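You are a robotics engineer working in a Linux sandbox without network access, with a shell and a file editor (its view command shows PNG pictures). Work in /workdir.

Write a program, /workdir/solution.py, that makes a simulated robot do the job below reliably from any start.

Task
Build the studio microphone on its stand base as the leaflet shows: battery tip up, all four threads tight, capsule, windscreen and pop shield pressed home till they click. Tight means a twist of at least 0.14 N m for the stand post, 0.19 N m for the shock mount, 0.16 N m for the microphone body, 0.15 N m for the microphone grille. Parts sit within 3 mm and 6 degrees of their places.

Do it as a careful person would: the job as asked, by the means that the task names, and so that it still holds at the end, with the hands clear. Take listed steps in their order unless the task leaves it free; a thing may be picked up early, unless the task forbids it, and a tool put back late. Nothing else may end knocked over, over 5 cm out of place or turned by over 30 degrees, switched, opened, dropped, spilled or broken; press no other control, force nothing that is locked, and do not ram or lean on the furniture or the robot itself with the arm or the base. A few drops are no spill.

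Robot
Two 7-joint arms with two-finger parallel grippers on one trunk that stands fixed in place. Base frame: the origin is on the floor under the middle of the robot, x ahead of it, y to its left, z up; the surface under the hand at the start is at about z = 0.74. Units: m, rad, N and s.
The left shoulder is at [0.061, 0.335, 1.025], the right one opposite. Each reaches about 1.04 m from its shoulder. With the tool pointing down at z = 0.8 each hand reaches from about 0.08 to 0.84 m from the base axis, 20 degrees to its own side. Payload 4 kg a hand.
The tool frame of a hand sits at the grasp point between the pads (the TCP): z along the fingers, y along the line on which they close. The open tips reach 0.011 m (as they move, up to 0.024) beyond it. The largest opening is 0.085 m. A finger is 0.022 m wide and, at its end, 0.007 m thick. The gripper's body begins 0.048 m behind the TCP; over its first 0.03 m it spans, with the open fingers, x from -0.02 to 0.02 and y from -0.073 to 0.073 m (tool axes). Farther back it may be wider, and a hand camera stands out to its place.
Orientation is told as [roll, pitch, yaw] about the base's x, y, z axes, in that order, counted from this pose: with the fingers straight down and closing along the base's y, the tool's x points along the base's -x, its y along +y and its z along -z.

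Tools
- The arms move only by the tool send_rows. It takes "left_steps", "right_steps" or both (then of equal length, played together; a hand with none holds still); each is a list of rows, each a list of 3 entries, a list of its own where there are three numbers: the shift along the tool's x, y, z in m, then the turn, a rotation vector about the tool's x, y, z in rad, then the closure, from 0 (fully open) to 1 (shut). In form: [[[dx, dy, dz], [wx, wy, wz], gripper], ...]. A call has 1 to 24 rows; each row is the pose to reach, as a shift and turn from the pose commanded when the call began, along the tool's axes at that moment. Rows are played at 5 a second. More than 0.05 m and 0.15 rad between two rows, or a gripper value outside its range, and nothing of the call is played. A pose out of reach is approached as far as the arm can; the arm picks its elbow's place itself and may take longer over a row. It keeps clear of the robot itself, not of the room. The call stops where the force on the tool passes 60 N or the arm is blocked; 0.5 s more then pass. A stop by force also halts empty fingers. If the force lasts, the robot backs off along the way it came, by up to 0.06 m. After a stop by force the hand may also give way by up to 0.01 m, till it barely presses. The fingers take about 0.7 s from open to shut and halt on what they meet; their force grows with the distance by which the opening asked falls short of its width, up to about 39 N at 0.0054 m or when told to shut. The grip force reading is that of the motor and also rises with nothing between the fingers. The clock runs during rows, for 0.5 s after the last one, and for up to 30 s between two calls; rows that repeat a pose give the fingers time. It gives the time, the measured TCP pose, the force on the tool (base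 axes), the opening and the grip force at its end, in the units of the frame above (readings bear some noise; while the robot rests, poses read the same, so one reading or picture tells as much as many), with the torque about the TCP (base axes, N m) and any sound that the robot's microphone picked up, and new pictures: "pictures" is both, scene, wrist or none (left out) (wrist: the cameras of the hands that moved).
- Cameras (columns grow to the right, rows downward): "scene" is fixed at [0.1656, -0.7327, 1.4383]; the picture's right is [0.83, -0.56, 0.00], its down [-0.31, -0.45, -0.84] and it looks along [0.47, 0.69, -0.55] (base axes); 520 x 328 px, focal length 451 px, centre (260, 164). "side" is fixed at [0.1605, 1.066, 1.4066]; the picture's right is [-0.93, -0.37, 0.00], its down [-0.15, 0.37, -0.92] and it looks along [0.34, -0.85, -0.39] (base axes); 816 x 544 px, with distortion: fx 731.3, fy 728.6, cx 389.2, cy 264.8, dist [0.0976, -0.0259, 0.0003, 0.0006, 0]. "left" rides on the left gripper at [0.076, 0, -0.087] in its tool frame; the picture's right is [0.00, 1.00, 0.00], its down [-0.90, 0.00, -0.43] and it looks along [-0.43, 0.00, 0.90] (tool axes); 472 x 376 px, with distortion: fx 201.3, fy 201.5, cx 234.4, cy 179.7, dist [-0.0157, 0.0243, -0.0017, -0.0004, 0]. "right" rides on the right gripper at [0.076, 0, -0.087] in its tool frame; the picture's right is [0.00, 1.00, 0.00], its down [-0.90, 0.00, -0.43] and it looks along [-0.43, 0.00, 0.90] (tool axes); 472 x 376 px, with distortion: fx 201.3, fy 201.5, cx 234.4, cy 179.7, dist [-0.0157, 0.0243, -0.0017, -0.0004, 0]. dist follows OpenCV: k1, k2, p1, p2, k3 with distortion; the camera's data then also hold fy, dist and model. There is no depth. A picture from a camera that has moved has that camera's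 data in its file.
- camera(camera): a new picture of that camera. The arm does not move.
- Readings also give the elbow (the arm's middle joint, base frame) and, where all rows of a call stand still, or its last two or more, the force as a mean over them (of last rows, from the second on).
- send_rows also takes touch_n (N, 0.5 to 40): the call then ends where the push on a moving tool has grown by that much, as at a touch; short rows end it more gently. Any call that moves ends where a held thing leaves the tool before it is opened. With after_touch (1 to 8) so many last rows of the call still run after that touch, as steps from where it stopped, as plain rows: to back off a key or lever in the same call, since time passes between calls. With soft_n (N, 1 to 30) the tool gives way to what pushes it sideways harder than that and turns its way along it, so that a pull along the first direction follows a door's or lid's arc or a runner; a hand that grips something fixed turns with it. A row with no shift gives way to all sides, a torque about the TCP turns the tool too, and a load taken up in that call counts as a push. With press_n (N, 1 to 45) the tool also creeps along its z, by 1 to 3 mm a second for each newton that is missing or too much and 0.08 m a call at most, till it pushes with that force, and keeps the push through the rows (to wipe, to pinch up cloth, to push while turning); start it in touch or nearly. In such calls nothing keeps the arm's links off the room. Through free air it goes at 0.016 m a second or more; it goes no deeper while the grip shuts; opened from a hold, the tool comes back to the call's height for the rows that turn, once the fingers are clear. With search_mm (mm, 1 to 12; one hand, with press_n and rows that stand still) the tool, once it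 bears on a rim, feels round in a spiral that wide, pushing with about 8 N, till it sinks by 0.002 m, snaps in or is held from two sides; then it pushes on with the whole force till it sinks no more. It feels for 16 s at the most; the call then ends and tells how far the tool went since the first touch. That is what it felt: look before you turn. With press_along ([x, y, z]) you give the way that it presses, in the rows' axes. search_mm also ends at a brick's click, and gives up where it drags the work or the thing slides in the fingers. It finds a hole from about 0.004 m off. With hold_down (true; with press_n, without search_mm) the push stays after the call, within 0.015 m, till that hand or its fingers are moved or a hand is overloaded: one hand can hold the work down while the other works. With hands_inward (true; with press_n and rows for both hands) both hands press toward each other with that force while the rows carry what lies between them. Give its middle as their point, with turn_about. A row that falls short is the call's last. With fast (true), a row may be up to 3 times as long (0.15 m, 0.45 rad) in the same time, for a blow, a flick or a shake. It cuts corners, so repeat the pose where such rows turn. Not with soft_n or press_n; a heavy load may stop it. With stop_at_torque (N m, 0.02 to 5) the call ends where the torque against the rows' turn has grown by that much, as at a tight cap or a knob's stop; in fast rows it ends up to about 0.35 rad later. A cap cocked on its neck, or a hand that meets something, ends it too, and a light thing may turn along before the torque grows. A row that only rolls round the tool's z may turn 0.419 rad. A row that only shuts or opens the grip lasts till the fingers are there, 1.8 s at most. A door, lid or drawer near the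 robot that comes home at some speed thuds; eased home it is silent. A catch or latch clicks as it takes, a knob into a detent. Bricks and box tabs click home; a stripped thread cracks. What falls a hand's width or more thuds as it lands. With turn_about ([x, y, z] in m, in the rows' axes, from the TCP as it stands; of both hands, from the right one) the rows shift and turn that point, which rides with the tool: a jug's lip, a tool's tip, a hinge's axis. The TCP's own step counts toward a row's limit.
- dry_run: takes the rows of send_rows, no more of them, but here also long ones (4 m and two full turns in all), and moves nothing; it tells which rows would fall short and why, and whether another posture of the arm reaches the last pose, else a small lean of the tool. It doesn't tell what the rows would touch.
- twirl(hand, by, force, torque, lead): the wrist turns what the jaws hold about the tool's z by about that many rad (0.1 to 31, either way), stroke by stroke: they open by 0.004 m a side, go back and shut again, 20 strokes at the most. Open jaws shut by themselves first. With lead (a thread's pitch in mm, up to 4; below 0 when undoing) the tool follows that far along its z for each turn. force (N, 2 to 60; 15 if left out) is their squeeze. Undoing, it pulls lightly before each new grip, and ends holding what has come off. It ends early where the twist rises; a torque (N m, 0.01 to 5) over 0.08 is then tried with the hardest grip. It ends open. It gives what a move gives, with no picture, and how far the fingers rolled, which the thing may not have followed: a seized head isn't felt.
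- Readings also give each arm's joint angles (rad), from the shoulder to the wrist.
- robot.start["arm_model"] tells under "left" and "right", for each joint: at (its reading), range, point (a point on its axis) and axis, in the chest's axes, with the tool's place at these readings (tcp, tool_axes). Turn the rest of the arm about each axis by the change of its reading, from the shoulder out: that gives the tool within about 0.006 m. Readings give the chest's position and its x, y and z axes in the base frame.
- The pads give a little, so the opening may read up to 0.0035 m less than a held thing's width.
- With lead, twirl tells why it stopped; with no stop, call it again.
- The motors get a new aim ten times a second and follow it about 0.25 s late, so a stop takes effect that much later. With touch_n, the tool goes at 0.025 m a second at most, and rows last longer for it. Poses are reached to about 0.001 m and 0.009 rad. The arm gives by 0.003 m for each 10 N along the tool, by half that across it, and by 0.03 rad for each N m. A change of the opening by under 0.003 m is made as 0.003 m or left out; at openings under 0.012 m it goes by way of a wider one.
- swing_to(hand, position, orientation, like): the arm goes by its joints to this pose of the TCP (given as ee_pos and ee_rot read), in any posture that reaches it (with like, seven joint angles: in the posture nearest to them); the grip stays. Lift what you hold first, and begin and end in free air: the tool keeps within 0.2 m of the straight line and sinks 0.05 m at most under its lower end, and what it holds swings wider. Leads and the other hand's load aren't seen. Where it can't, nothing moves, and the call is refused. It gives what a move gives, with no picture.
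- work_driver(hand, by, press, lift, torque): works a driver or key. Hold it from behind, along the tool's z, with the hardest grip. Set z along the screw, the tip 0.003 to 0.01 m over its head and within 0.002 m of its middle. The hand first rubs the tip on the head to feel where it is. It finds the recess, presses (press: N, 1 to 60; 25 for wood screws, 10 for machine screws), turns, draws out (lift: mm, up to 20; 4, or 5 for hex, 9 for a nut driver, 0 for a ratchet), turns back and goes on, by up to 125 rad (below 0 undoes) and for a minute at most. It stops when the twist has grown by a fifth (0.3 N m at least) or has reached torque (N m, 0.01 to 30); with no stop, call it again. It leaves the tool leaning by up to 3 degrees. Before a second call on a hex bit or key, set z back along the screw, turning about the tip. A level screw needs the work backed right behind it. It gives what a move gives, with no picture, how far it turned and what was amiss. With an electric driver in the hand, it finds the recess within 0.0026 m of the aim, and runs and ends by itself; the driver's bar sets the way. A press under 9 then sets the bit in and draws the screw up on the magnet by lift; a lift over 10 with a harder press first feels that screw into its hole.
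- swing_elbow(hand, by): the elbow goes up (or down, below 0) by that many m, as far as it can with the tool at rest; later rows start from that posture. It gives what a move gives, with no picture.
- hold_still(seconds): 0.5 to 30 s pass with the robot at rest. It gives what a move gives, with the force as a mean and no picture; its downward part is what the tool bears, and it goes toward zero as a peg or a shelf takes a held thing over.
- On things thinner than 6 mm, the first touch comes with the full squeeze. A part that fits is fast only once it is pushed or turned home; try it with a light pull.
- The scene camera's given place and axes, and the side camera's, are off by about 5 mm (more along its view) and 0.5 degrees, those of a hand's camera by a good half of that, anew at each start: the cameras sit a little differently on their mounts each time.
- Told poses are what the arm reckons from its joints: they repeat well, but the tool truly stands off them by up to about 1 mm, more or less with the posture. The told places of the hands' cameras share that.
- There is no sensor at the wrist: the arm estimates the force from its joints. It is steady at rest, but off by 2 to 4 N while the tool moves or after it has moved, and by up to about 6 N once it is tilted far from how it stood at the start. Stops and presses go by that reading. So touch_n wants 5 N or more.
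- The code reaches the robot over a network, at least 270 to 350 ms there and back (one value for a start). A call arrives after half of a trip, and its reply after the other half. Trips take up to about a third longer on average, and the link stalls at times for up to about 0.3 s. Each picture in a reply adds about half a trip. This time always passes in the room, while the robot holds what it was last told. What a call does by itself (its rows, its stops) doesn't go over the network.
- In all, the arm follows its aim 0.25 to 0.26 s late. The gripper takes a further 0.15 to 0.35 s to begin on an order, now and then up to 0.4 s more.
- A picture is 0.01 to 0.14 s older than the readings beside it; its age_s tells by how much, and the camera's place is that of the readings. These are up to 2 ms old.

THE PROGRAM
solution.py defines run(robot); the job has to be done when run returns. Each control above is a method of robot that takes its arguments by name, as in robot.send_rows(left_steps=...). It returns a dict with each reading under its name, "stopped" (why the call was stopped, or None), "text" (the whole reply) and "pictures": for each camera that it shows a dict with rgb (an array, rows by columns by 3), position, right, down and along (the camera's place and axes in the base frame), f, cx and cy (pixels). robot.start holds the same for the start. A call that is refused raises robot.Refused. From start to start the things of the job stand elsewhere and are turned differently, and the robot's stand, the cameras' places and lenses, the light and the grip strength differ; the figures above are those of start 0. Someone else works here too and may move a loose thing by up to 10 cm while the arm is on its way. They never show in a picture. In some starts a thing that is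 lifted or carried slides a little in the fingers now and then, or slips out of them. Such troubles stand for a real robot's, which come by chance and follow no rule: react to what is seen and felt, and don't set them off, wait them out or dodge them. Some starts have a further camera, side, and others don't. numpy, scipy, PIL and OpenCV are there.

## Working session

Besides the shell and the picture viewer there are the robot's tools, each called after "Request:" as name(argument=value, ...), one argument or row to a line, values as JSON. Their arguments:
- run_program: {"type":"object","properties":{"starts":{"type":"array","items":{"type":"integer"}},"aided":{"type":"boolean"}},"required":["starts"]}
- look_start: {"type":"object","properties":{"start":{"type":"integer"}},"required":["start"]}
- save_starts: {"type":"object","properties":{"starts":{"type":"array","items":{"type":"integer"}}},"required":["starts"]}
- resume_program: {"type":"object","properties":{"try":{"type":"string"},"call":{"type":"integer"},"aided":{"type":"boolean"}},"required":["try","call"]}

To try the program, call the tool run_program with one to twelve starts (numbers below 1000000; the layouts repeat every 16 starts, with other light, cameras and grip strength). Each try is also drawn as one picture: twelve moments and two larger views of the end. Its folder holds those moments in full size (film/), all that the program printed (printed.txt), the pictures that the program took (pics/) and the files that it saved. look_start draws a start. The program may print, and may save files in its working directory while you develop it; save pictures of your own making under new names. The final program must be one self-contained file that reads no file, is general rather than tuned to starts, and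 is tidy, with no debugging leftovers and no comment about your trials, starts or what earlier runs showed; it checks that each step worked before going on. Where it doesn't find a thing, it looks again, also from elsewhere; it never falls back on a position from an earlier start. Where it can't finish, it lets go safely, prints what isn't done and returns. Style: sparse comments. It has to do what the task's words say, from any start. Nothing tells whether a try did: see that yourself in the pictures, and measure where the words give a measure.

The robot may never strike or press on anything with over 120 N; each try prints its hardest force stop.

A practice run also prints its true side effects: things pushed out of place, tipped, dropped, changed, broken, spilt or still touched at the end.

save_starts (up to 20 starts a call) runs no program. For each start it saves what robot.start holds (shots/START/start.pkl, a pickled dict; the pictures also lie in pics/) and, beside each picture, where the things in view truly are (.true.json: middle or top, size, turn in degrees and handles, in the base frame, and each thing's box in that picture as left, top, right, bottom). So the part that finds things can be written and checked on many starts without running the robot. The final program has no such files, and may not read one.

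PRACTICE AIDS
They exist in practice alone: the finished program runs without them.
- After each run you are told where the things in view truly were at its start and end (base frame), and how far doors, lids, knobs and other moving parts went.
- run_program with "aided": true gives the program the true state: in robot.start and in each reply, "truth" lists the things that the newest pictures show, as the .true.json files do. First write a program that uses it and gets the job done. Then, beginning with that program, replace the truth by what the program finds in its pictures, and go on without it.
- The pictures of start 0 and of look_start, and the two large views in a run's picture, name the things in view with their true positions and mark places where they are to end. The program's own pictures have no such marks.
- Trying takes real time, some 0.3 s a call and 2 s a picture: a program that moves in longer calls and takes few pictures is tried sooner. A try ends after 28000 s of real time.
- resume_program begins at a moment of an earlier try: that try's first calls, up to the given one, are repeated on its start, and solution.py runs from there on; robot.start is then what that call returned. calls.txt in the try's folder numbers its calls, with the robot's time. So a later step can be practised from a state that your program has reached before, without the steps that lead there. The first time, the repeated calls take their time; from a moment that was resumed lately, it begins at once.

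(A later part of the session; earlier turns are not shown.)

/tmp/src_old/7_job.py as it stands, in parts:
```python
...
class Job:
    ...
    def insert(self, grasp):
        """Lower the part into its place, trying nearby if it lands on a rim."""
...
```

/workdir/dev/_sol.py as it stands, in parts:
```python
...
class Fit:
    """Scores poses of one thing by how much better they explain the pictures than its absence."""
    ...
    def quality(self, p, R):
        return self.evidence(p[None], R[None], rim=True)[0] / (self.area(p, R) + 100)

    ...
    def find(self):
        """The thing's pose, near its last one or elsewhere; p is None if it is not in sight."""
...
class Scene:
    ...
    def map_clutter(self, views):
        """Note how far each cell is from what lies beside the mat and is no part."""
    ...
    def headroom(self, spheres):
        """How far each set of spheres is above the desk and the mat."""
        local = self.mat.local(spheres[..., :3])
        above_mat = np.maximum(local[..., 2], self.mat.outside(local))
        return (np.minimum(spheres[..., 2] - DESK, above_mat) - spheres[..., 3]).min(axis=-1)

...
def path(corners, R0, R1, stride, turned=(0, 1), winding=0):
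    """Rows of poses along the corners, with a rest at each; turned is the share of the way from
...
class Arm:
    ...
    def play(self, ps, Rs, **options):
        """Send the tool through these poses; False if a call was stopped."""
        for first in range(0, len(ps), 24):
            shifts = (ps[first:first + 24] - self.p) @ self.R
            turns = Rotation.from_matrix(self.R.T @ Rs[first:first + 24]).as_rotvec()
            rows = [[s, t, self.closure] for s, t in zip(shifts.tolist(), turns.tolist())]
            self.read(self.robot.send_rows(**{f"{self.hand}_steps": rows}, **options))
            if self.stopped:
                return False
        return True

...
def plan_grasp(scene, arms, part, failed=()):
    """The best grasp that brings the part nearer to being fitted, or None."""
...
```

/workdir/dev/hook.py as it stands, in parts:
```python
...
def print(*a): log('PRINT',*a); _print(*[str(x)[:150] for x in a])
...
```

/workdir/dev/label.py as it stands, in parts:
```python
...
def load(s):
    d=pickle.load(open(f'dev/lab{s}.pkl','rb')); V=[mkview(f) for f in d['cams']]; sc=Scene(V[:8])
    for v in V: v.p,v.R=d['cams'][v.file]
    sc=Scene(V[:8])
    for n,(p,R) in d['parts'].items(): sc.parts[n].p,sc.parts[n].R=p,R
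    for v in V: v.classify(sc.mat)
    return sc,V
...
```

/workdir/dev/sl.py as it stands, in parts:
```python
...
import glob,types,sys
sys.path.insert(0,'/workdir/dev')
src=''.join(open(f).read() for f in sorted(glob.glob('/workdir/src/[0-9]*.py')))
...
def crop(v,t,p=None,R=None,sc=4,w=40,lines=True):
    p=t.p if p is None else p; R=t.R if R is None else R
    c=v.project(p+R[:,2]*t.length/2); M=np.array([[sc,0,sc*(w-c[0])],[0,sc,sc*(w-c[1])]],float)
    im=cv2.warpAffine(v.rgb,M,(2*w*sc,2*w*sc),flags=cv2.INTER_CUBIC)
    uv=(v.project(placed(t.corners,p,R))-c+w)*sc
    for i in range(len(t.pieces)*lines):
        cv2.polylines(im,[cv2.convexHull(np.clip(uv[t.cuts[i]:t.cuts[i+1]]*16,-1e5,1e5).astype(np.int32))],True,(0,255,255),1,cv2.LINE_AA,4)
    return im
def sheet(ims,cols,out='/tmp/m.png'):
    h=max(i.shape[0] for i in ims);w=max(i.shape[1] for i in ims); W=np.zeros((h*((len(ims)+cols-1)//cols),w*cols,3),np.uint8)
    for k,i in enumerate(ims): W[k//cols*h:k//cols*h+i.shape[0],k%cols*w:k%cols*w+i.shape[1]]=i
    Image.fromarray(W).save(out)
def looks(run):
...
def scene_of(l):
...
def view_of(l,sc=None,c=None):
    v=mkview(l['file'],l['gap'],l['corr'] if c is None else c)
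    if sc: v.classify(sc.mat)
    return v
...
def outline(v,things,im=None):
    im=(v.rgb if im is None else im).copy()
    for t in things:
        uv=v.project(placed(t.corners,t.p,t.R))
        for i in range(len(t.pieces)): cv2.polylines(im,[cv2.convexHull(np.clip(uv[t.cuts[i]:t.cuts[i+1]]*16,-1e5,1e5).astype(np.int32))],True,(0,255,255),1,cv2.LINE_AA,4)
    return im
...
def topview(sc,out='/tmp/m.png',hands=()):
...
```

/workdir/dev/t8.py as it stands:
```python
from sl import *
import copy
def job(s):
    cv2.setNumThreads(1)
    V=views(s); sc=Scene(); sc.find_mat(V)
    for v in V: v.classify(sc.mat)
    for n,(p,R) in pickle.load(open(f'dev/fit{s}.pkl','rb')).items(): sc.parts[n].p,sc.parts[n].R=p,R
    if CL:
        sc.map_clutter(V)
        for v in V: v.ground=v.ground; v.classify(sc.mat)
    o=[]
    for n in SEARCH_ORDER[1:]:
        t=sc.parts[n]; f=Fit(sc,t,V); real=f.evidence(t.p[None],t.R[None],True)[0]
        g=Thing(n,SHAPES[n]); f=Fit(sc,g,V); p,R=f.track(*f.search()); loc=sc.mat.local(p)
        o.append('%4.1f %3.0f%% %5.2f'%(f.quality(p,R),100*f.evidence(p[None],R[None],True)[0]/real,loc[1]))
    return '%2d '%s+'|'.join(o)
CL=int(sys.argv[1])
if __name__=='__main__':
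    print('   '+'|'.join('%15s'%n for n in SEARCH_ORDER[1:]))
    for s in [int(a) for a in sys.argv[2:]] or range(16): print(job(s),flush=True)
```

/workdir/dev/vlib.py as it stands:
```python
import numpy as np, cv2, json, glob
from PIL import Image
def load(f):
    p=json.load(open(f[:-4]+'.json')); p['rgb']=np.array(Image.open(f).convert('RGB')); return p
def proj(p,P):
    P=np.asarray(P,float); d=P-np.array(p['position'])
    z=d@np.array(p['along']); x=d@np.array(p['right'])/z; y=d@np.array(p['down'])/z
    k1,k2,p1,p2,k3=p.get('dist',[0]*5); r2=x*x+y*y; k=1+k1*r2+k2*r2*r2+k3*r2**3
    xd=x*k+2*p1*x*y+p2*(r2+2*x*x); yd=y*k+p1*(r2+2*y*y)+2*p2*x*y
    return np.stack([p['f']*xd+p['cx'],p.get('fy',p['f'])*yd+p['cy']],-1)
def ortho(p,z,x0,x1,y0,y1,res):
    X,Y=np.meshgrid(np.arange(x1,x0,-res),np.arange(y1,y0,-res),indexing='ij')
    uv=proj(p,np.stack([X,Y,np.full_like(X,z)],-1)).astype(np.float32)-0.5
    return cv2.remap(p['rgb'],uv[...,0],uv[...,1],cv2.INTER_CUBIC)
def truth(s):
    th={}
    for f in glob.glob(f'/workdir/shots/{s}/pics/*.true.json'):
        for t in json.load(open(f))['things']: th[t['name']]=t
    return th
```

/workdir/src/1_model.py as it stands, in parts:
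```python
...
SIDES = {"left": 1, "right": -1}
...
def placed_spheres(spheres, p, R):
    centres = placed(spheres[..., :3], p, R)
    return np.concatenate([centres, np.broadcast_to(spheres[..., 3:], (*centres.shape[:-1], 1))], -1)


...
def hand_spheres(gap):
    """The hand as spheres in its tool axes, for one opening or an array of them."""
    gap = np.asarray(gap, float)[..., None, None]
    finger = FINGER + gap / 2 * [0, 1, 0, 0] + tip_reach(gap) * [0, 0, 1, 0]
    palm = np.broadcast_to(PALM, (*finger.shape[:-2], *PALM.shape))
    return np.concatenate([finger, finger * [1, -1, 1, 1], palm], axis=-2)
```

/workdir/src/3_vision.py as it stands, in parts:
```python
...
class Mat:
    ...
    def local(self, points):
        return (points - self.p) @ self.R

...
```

View /tmp/m.png

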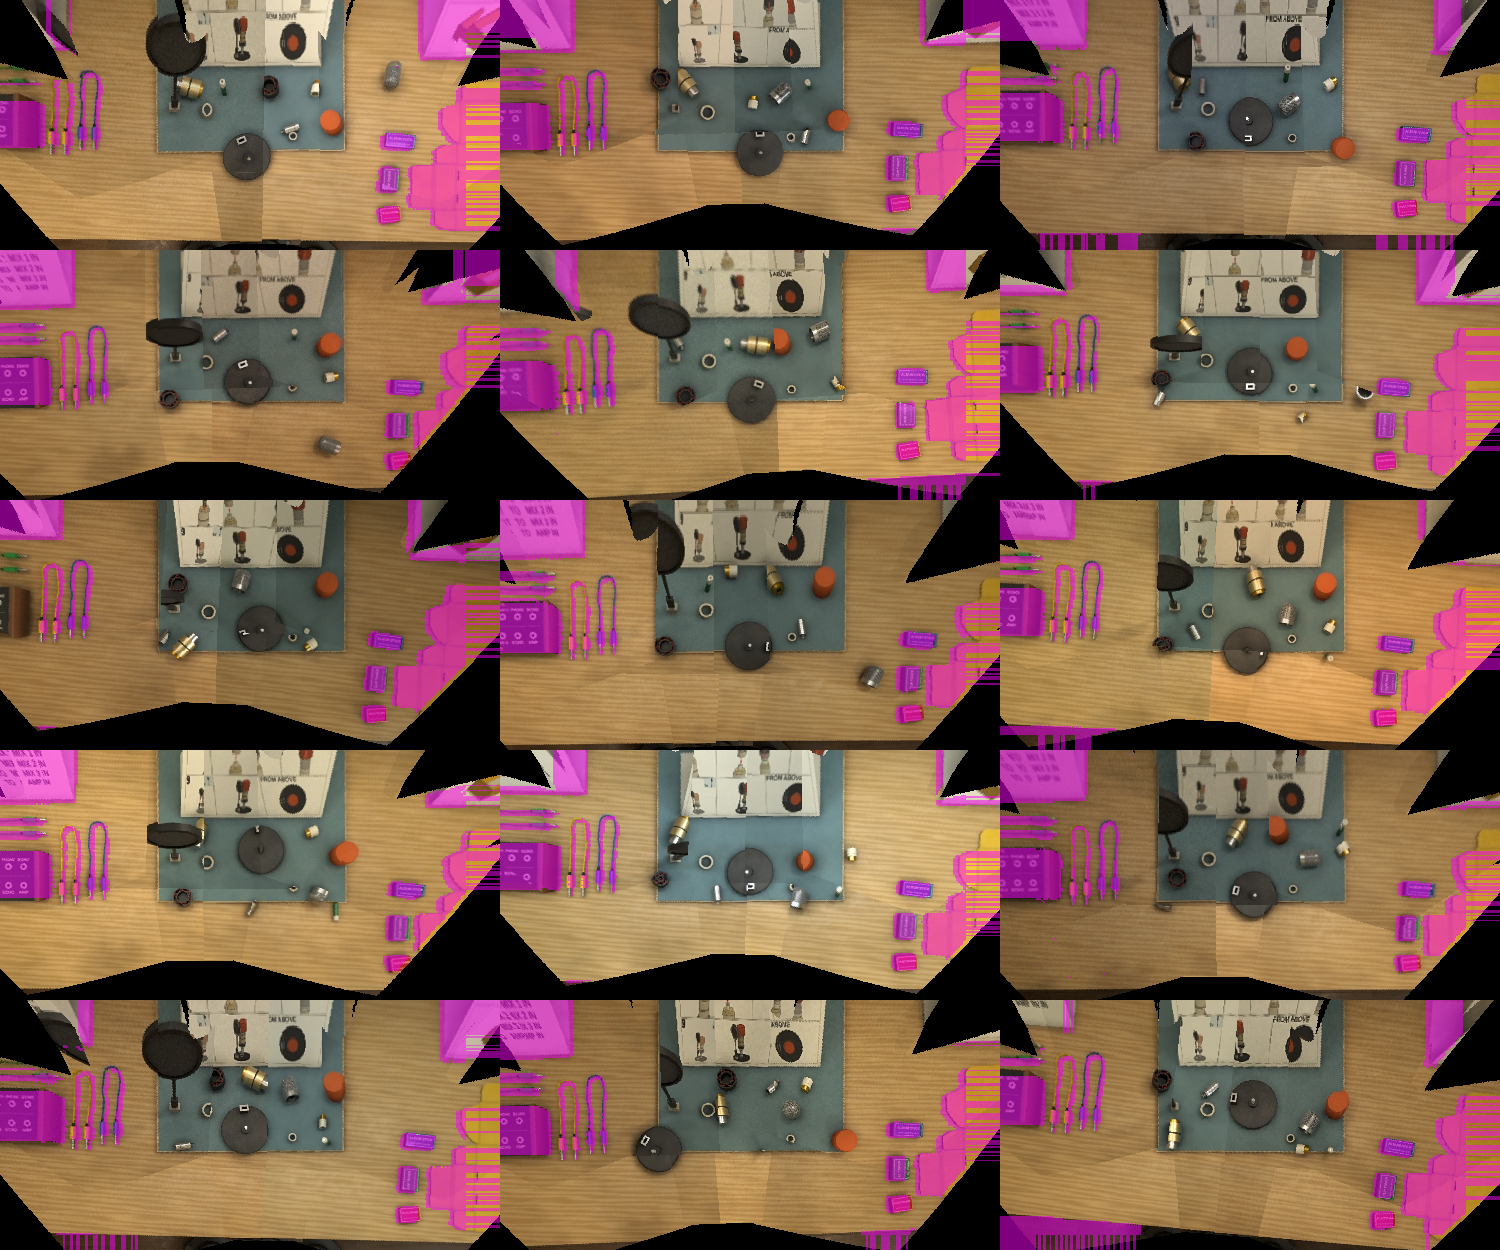

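```bash
cd /workdir; export OMP_NUM_THREADS=1 OPENBLAS_NUM_THREADS=1; timeout 280 python3 dev/t8.py 1 0 1 2 3 4 5 6 7; cat > /tmp/a.py <<'E'
import sys; sys.path.insert(0,'/workdir/dev')
from sl import *
L=looks('027_start4'); ns=sorted(L); print(ns[:10],[n for n in ns if 375<n<440])
first=[L[n] for n in ns[:8]]; sc0=scene_of(L[ns[8]]); V=[view_of(l,sc0) for l in first]; sc0.map_clutter(V)
sel=[n for n in ns if 379<n<=404]; sc=scene_of(L[sel[0]])
for cl in (None,sc0.mat.clutter):
    sc.mat.clutter=cl; V=[view_of(L[n],sc) for n in sel]; t=sc.parts['body']; t.p=None; f=Fit(sc,t,V); p,R=f.find(); print(p if p is None else (p+R[:,2]*.039,R[:,2],f.quality(p,R)))
if p is not None: sheet([crop(v,t,p,R,sc=3) for v in V],4)
E
python3 /tmp/a.py; cat /tmp/mock1.txt
```

```text
              base|     windscreen|    shock mount|           body|         grille|        capsule|        battery|           post
 0 -0.6  -2%  0.56|-0.6  -0%  0.65|-0.3  -7%  0.20|-0.3  -1% -0.29|-0.4 -24%  0.13|-0.5  -8%  0.23|-0.3 -10%  0.16| 0.1   2%  0.17
 1 -0.0  -0% -0.46|-0.7  -5% -0.42|-0.0  -0% -0.05|-0.6 -13%  0.27| 0.1   2% -0.01|-2.0 -21%  0.28|-1.9 -36%  0.29| 0.2  31%  0.13
 2 -3.3  -2% -0.25|-0.8  -4% -0.44| 0.4   2% -0.01| 0.0   2%  0.24| 0.1   1%  0.14|-1.3  -7%  0.26|-0.2 -10%  0.21| 0.4  34%  0.13
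 3  0.0   0%  0.72|-0.2  -0% -0.47|-0.1  -2%  0.05| 0.0   0% -0.24| 0.3  15%  0.01|-0.2  -6% -0.01|-0.1  -5% -0.13| 0.3  17%  0.21
 4 -0.5  -0% -0.31|-0.7  -5% -0.45|-0.1  -1% -0.02|-0.6  -7%  0.26| 0.2   8% -0.02|-1.0  -7%  0.27|-0.5  -3% -0.29| 0.3  23%  0.12
 5 -0.0  -0%  0.78|-1.3  -1%  0.62| 0.1   2%  0.00| 0.1   3%  0.20|-0.1 -15%  0.26|-1.7 -54%  0.27|-1.6 -66%  0.11| 0.3  18% -0.10
 6 -0.1  -2% -0.03|-0.8 -15%  0.54| 0.1   2%  0.01| 0.1   2%  0.16|-0.2  -4%  0.20|-0.5 -24% -0.18|-1.4 -12% -0.30| 0.3  24%  0.16
 7 -0.8  -2% -0.60| 0.0   0% -0.56| 0.1   3%  0.01|-0.2  -7% -0.07|-0.2  -4%  0.22| 0.1   2%  0.21|-0.2  -5% -0.08| 0.5   6%  0.21
[3, 5, 7, 9, 12, 14, 16, 18, 20, 24] [383, 386, 388, 390, 393, 395, 397, 399, 401, 404, 406, 409, 422, 424, 426, 428, 432, 434, 436, 438]
(array([0.46485437, 0.09651844, 0.76262066]), array([-0.83761271,  0.54583715, -0.02160454]), np.float64(1.9126810436020967))
(array([0.46485437, 0.09672768, 0.76254022]), array([-0.84526446,  0.53401782, -0.01878739]), np.float64(1.9164520642415792))
4 FAIL 731c 168s 282:capsule slipped; 341:capsule did not stay on; 507:pop shield slipped; 540:hand met something near pop shield; 553:pop shield is out of hands' reach; 584:hand met something near pop shield; 597:pop shield is out of hands' reach; 628:hand met something near pop shield; 641:pop shield is out of hands' reach; 672:hand met something near pop shield; 685:pop shield is out of hands' reach; 716:hand met something near pop shield; 729:pop shield is out of hands' reach; 731:Not fitted: pop shield
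5 FAIL 703c 165s 29:base slipped; 127:post slipped; 504:pop shield slipped; 538:fingers did not close on pop shield; 546:pop shield is out of hands' reach; 577:fingers did not close on pop shield; 585:pop shield is out of hands' reach; 616:fingers did not close on pop shield; 624:pop shield is out of hands' reach; 655:fingers did not close on pop shield; 663:pop shield is out of hands' reach; 694:fingers did not close on pop shield; 702:pop shield is out of hands' reach; 703:Not fitted: pop shield
6 ok 423c 115s 
7 ok 468c 133s 129:shock mount slipped
8 ok 392c 94s 
9 ok 431c 111s 309:grille slipped
```

```bash
cd /workdir; export OMP_NUM_THREADS=1 OPENBLAS_NUM_THREADS=1; cat > /tmp/a.py <<'E'
import sys; sys.path.insert(0,'/workdir/dev')
from sl import *
np.set_printoptions(precision=3,suppress=True)
ims=[]
for s in (4,5):
    T,B=pickle.load(open(f'/tmp/mock{s}.pkl','rb')); t=T.parts['pop shield']; print(s,t.p,t.R.T.ravel(),T.mat.local(t.p),B.parts['pop shield'].p)
    topview(T); ims.append(np.array(Image.open('/tmp/m.png'))[100:,150:850])
    st=pickle.load(open(f'/workdir/shots/{s}/start.pkl','rb')); r=types.SimpleNamespace(start=st); arms={h:Arm(r,h) for h in SIDES}
    g=plan_grasp(T,arms,t); print(g and (g.total,g.arm.hand,g.p,g.R[:,2],T.headroom(placed_spheres(hand_spheres(g.width),g.p,g.R))))
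sheet(ims,2)
E
python3 /tmp/a.py
```

```text
4 [ 0.562 -0.082  0.758] [ 0.     0.    -1.    -0.981  0.195  0.     0.195  0.981  0.   ] [ 0.066 -0.158  0.006] None
(np.float64(4.029782578667519), 'right', array([ 0.572, -0.03 ,  0.781]), array([-0.073, -0.367, -0.927]), np.float64(0.0018793274724250297))
5 [0.42  0.066 0.746] [ 0.     0.    -1.     0.991 -0.131  0.    -0.131 -0.991  0.   ] [-0.031  0.042 -0.006] None
(np.float64(10.29765018633182), 'right', array([0.413, 0.013, 0.769]), array([ 0.049,  0.371, -0.927]), np.float64(0.0018793274724250297))
```

View /tmp/m.png

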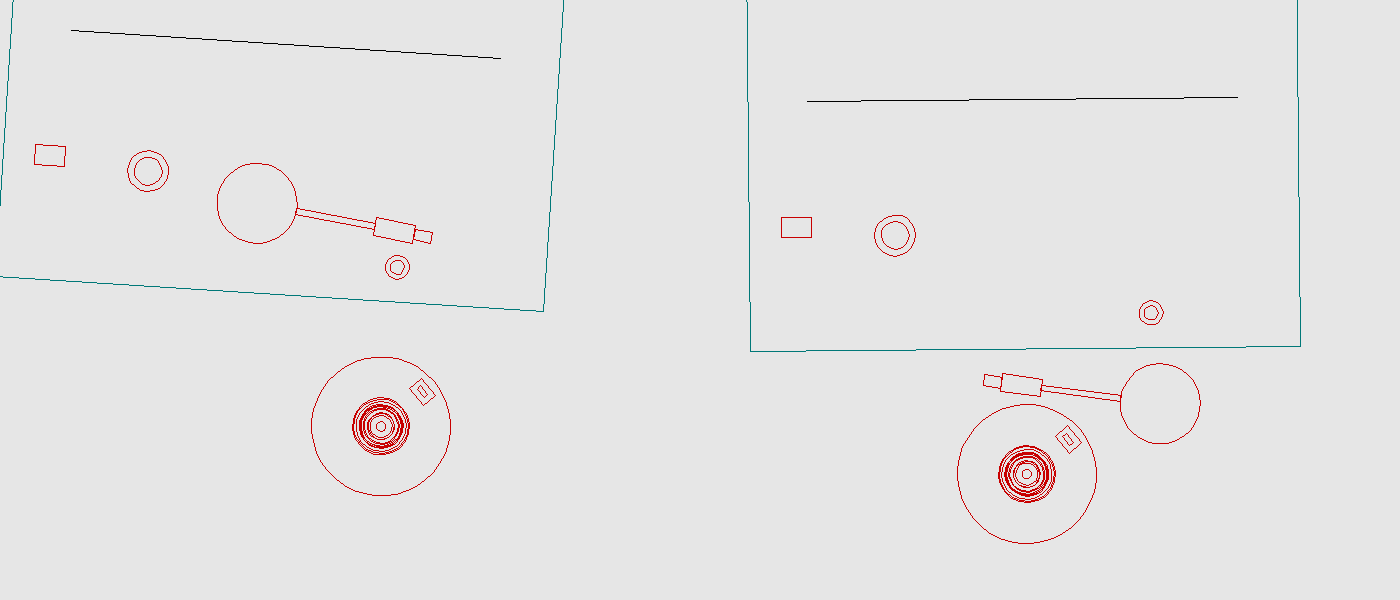

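```bash
cd /workdir; for d in runs/027_start* runs/023_start*; do echo "$d: $(awk '/== step windscreen/{f=1} /== step pop/{f=0} f' $d/log.txt | grep -v 'tower\|review\|== step\|survey' | sed 's/the commanded pose is now the measured one//; s/stopped in row . (right hand): the held thing//; s/send_rows//; s/F \[[^]]*\]//; s/pick windscreen//; s/lean 0 m12 cost...//' | cut -c9-90 | tr -s ' ' | tr '\n' '|' | cut -c1-330)"; done
```

```text
runs/027_start0:  r F a0 0| gap 49.6 | [' left the tool; ']| gap 54.5 | hold (0.2 -0.2 0.7) dtilt 1| ['heard: snap']| touch at +3.5 | touch at +6.8 | felt (-0.2)|
runs/027_start10:  r F a0 0| gap 52.4 | gap 52.9 | [' left the tool; ']| [' left the tool; ']| PRINT the windscreen slipped out of the fingers| r F a0 0| gap 52.4 | gap 52.4 | [' left the tool; ']| hold (-0.3 -1.1 9.3) dtilt 0| touch at +45.5 | ['heard: snap']| touch at +7.4 | felt (0.4)|
runs/027_start11:  r F a0 0| gap 53.1 | gap 52.7 | hold (0.4 -1.0 -0.1) dtilt 0| touch at +4.7 | ['heard: snap']| touch at +7.2 | felt (0.2)|
runs/027_start12:  ['stops so far: 1']| ['stops so far: 1']| ['stops so far: 1']| ['stops so far: 1']| ['stops so far: 1']| ['stops so far: 1']| ['stops so far: 1']| ['stops so far: 1']| r S a0 6| ['stops so far: 1']| ['stops so far: 1']| ['stops so far: 1']| ['stops so far: 1']| ['stops so far: 1']| ['stops so far: 1']| gap 52.8 | ['stops so far
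runs/027_start13:  r S a0 lean 1 m12 cost 1.5| gap 52.5 | touch at +7.1 | set windscreen (555.9 -92.5 752.0)| r F a0 0| gap 52.5 | hold (1.0 0.4 0.0) dtilt 0| ['heard: snap']| touch at +3.6 | touch at +8.1 | felt (1.1)|
runs/027_start14:  ['stops so far: 1']| ['stops so far: 1']| ['stops so far: 1']| ['stops so far: 1']| ['stops so far: 1']| ['stops so far: 1']| ['stops so far: 1']| r S a0 6| ['stops so far: 1']| ['stops so far: 1']| ['stops so far: 1']| ['stops so far: 1']| ['stops so far: 1']| ['stops so far: 1']| gap 52.4 | ['stops so far: 1']| ['stops so far
runs/027_start15:  r S a15 lean 1 m12 cost 1.9| gap 52.5 | ['stopped in row 13 (right hand): the held thing left the tool; ']| set windscreen (502.5 -130.9 740.0)| r F a0 0| [' left the tool; ']| gap 52.7 | [' left the tool; ']| gap 51.7 | hold (0.2 -0.0 1.6) dtilt -1| ['heard: snap']| touch at +4.8 | touch at +7.1 | felt (0.1)|
runs/027_start18:  r S a62 lean 16 m12 cost 1.9| gap 53.6 | touch at +18.7 | set windscreen (601.8 -14.4 752.0)| r S a62 lean 28 m12 cost 1.9| gap 52.4 | touch at +4.8 | set windscreen (601.8 -14.4 752.0)| r F a0 0| gap 52.8 | gap 52.4 | hold (-0.2 -0.0 0.0) dtilt 1| ['heard: snap']| touch at +3.9 | touch at +6.8 | felt (-0.2)|
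runs/027_start21:  r F a0 0| gap 52.8 | [' left the tool; ']| gap 52.8 | hold (-0.3 0.5 4.3) dtilt 0| ['heard: snap']| touch at +10.8 | touch at +6.3 | felt (-0.7)|
runs/027_start23:  r F a0 1| [' left the tool; ']| gap 53.2 | gap 52.5 | hold (-0.1 -0.2 0.0) dtilt 0| ['heard: snap']| touch at +3.5 | touch at +6.8 | felt (-0.2)|
runs/027_start4: 
runs/027_start6:  r F a0 0| gap 52.8 | gap 50.7 | hold (1.2 0.0 0.3) dtilt 0| ['heard: snap']| touch at +7.5 | felt (0.5)|
runs/023_start2:  r S a0 lean 17 m12 cost 1.9| gap 52.9 | touch at +6.6 | set windscreen (602.3 -12.9 752.0)| r F a0 0| gap 52.4 | gap 51.2 | hold q 3.3 (0.1 1.1 6.0) [-0.3 -0. 0. ] | model (0.8 1.4 -0.2) dtilt 0 | base | touch at +20.8 | ['heard: snap']| touch at +7.3 | felt (0.3)|
runs/023_start3:  r F a0 1| gap 52.8 | gap 51.6 | hold q 2.1 (0.1 -0.0 4.8) [ 0.3 -0. -0. ] | model (0.1 0.1 -0.1) dtilt 0 | base| touch at +4.3 | ['heard: snap']| touch at +7.1 | felt (0.1)|
runs/023_start4: 
runs/023_start5:  r F a0 0| gap 52.8 | gap 51.1 | hold q 3.7 (-1.0 -0.7 -1.8) [ 0.3 -0.1 0. ] | model (0.3 1.7 0.2) dtilt 0 | bas| ['heard: snap']| touch at +3.4 | touch at +7.1 | felt (0.1)|
runs/023_start6: 
runs/023_start7:  r F a0 2| gap 52.3 | gap 51.1 | hold q 2.9 (-2.7 -1.3 2.7) [ 0. -0.6 -0. ] | model (0.9 1.3 0.1) dtilt 0 | base| ['heard: snap']| touch at +2.8 | touch at +7.5 | felt (0.5)|
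runs/023_start8:  r F a0 0| gap 52.9 | gap 52.9 | hold q 2.2 (-0.1 0.5 5.4) [-0.3 -0. -0. ] | model (-0.0 0.6 0.2) dtilt 0 | base| ['heard: snap']| touch at +3.8 | touch at +7.0 | felt (-0.0)|
runs/023_start9:  r S a0 5| [' left the tool; ']| gap 52.5 | touch at +12.1 | set windscreen (548.0 -140.6 752.0)| r F a0 0| gap 55.5 | gap 52.8 | hold q 2.9 (1.1 -0.0 14.0) [-0.1 -0.1 0. ] | model (0.2 1.0 10.3) dtilt -1 | ba| ['heard: snap']| touch at +14.5 | touch at +7.1 | felt (0.1)|
```

```bash
cd /workdir; export OMP_NUM_THREADS=1 OPENBLAS_NUM_THREADS=1; cat > /tmp/a.py <<'E'
import sys; sys.path.insert(0,'/workdir/dev')
from sl import *
ims=[]
for r in ('027_start13','027_start15','027_start0','027_start12','027_start21'):
    for n,l in looks(r+'/'[:0] if 0 else glob.glob('/workdir/runs/'+r)[0]).items():
        if l['load']=='pop shield':
            sc=scene_of(l); v=view_of(l,sc); ims.append(outline(v,[sc.parts['pop shield']])); print(r,n)
sheet(ims,3)
E
python3 /tmp/a.py
```

```text
027_start13 495
027_start13 577
027_start15 485
027_start0 506
027_start12 639
027_start21 484
```

View /tmp/m.png

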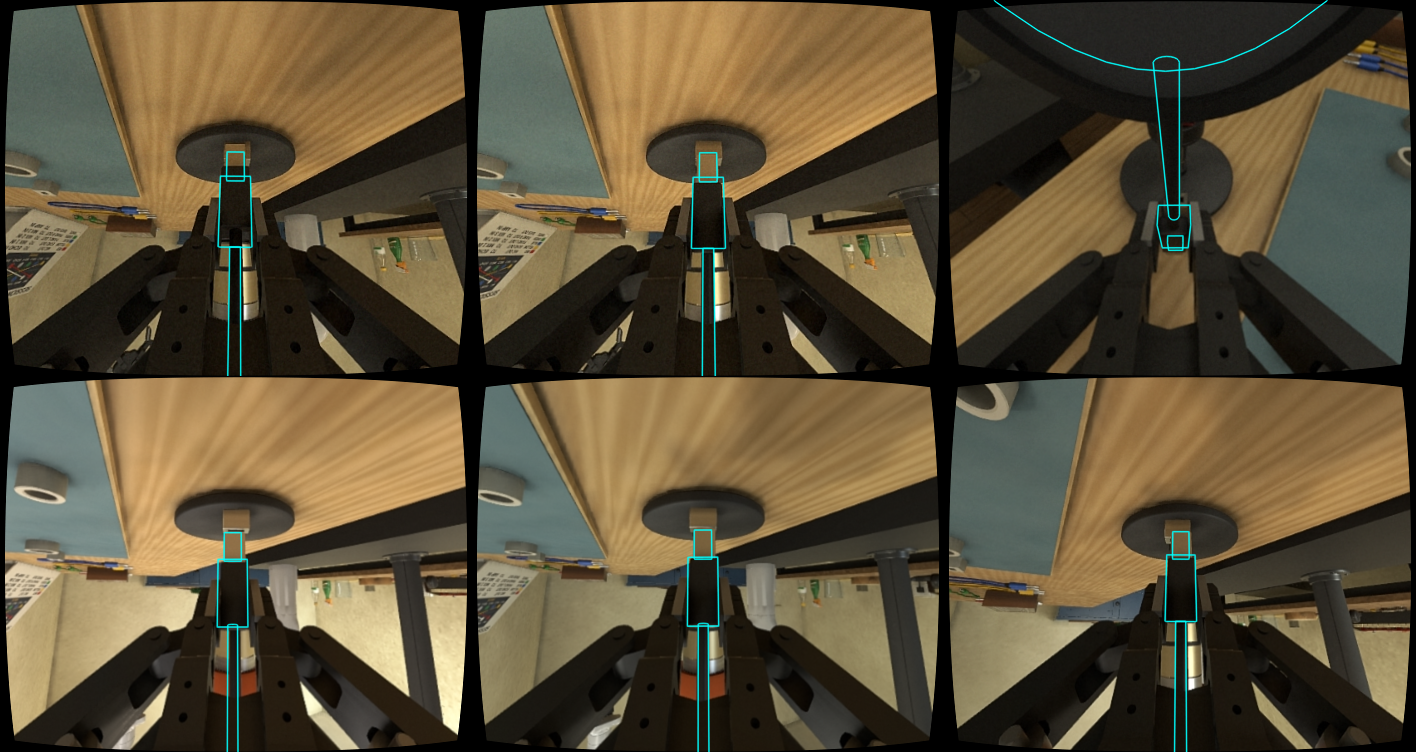

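```bash
cd /workdir; export OMP_NUM_THREADS=1 OPENBLAS_NUM_THREADS=1; cat /tmp/mock1.txt | cut -c1-330 | tail -n +7; grep -n -A12 "pick pop" runs/023_start2/log.txt | cut -c1-170 | head -30; ls runs | tr '\n' ' '
```

```text
10 ok 545c 134s 240:battery slipped; 321:hand met something near capsule
11 ok 453c 125s 78:hand met something near post
158:643 1959 pick pop shield l F a0 lean 3 m12 cost 0.3
159-653 1979 hold q 1.9 (-0.5 2.7 0.6) [-0.5 -0.  -0. ] | model  (-1.2 -1.8 13.9) dtilt -1 | base q 2.4 (1.4 0.4 0.0)
160-658 1988     touch at +35.7 F [-1.4  0.  -0.9]
161-663 1996     touch at +35.5 F [-2.2  0.3  0.1]
162-668 2003     touch at +35.8 F [-1.6  1.2 -0.1]
163-670 2006     send_rows ['stopped in row 2 (left hand): the held thing left the tool; the commanded pose is now the measured one']
164-670 2006 PRINT the pop shield slipped out of the fingers
165-678 2028     press 23.799999999999997 (456.8 -78.9 931.1) [-2.1  1.  -0.6]
166-681 2036     press 34 (456.6 -79.3 930.5) [-0.7  0.4  0.6]
167-685 2044 felt (-7.1)
168-685 2044 PRINT the pop shield did not stay on
169-685 2044 == step pop shield
170-685 2044 survey for: ['pop shield']
002_start0 003_start0 004_start0 005_start10 006_start10 007_start10 008_start10 009_start10 010_start10 011_start10 012_start10 013_start10 014_start10 015_start10 016_start10 017_start10 018_start0 018_start1 018_start2 018_start3 018_start4 018_start5 018_start6 018_start7 019_start10 019_start11 019_start12 019_start13 019_start14 019_start15 019_start8 019_start9 020_start8 021_start0 022_start1 022_start2 022_start3 023_start2 023_start3 023_start4 023_start5 023_start6 023_start7 023_start8 023_start9 024_start7 025_start2 026_start0 026_start10 026_start11 026_start12 026_start13 026_start14 026_start15 026_start18 026_start21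 026_start23 026_start4 026_start6 027_start0 027_start10 027_start11 027_start12 027_start13 027_start14 027_start15 027_start18 027_start21 027_start23 027_start4 027_start6 
```

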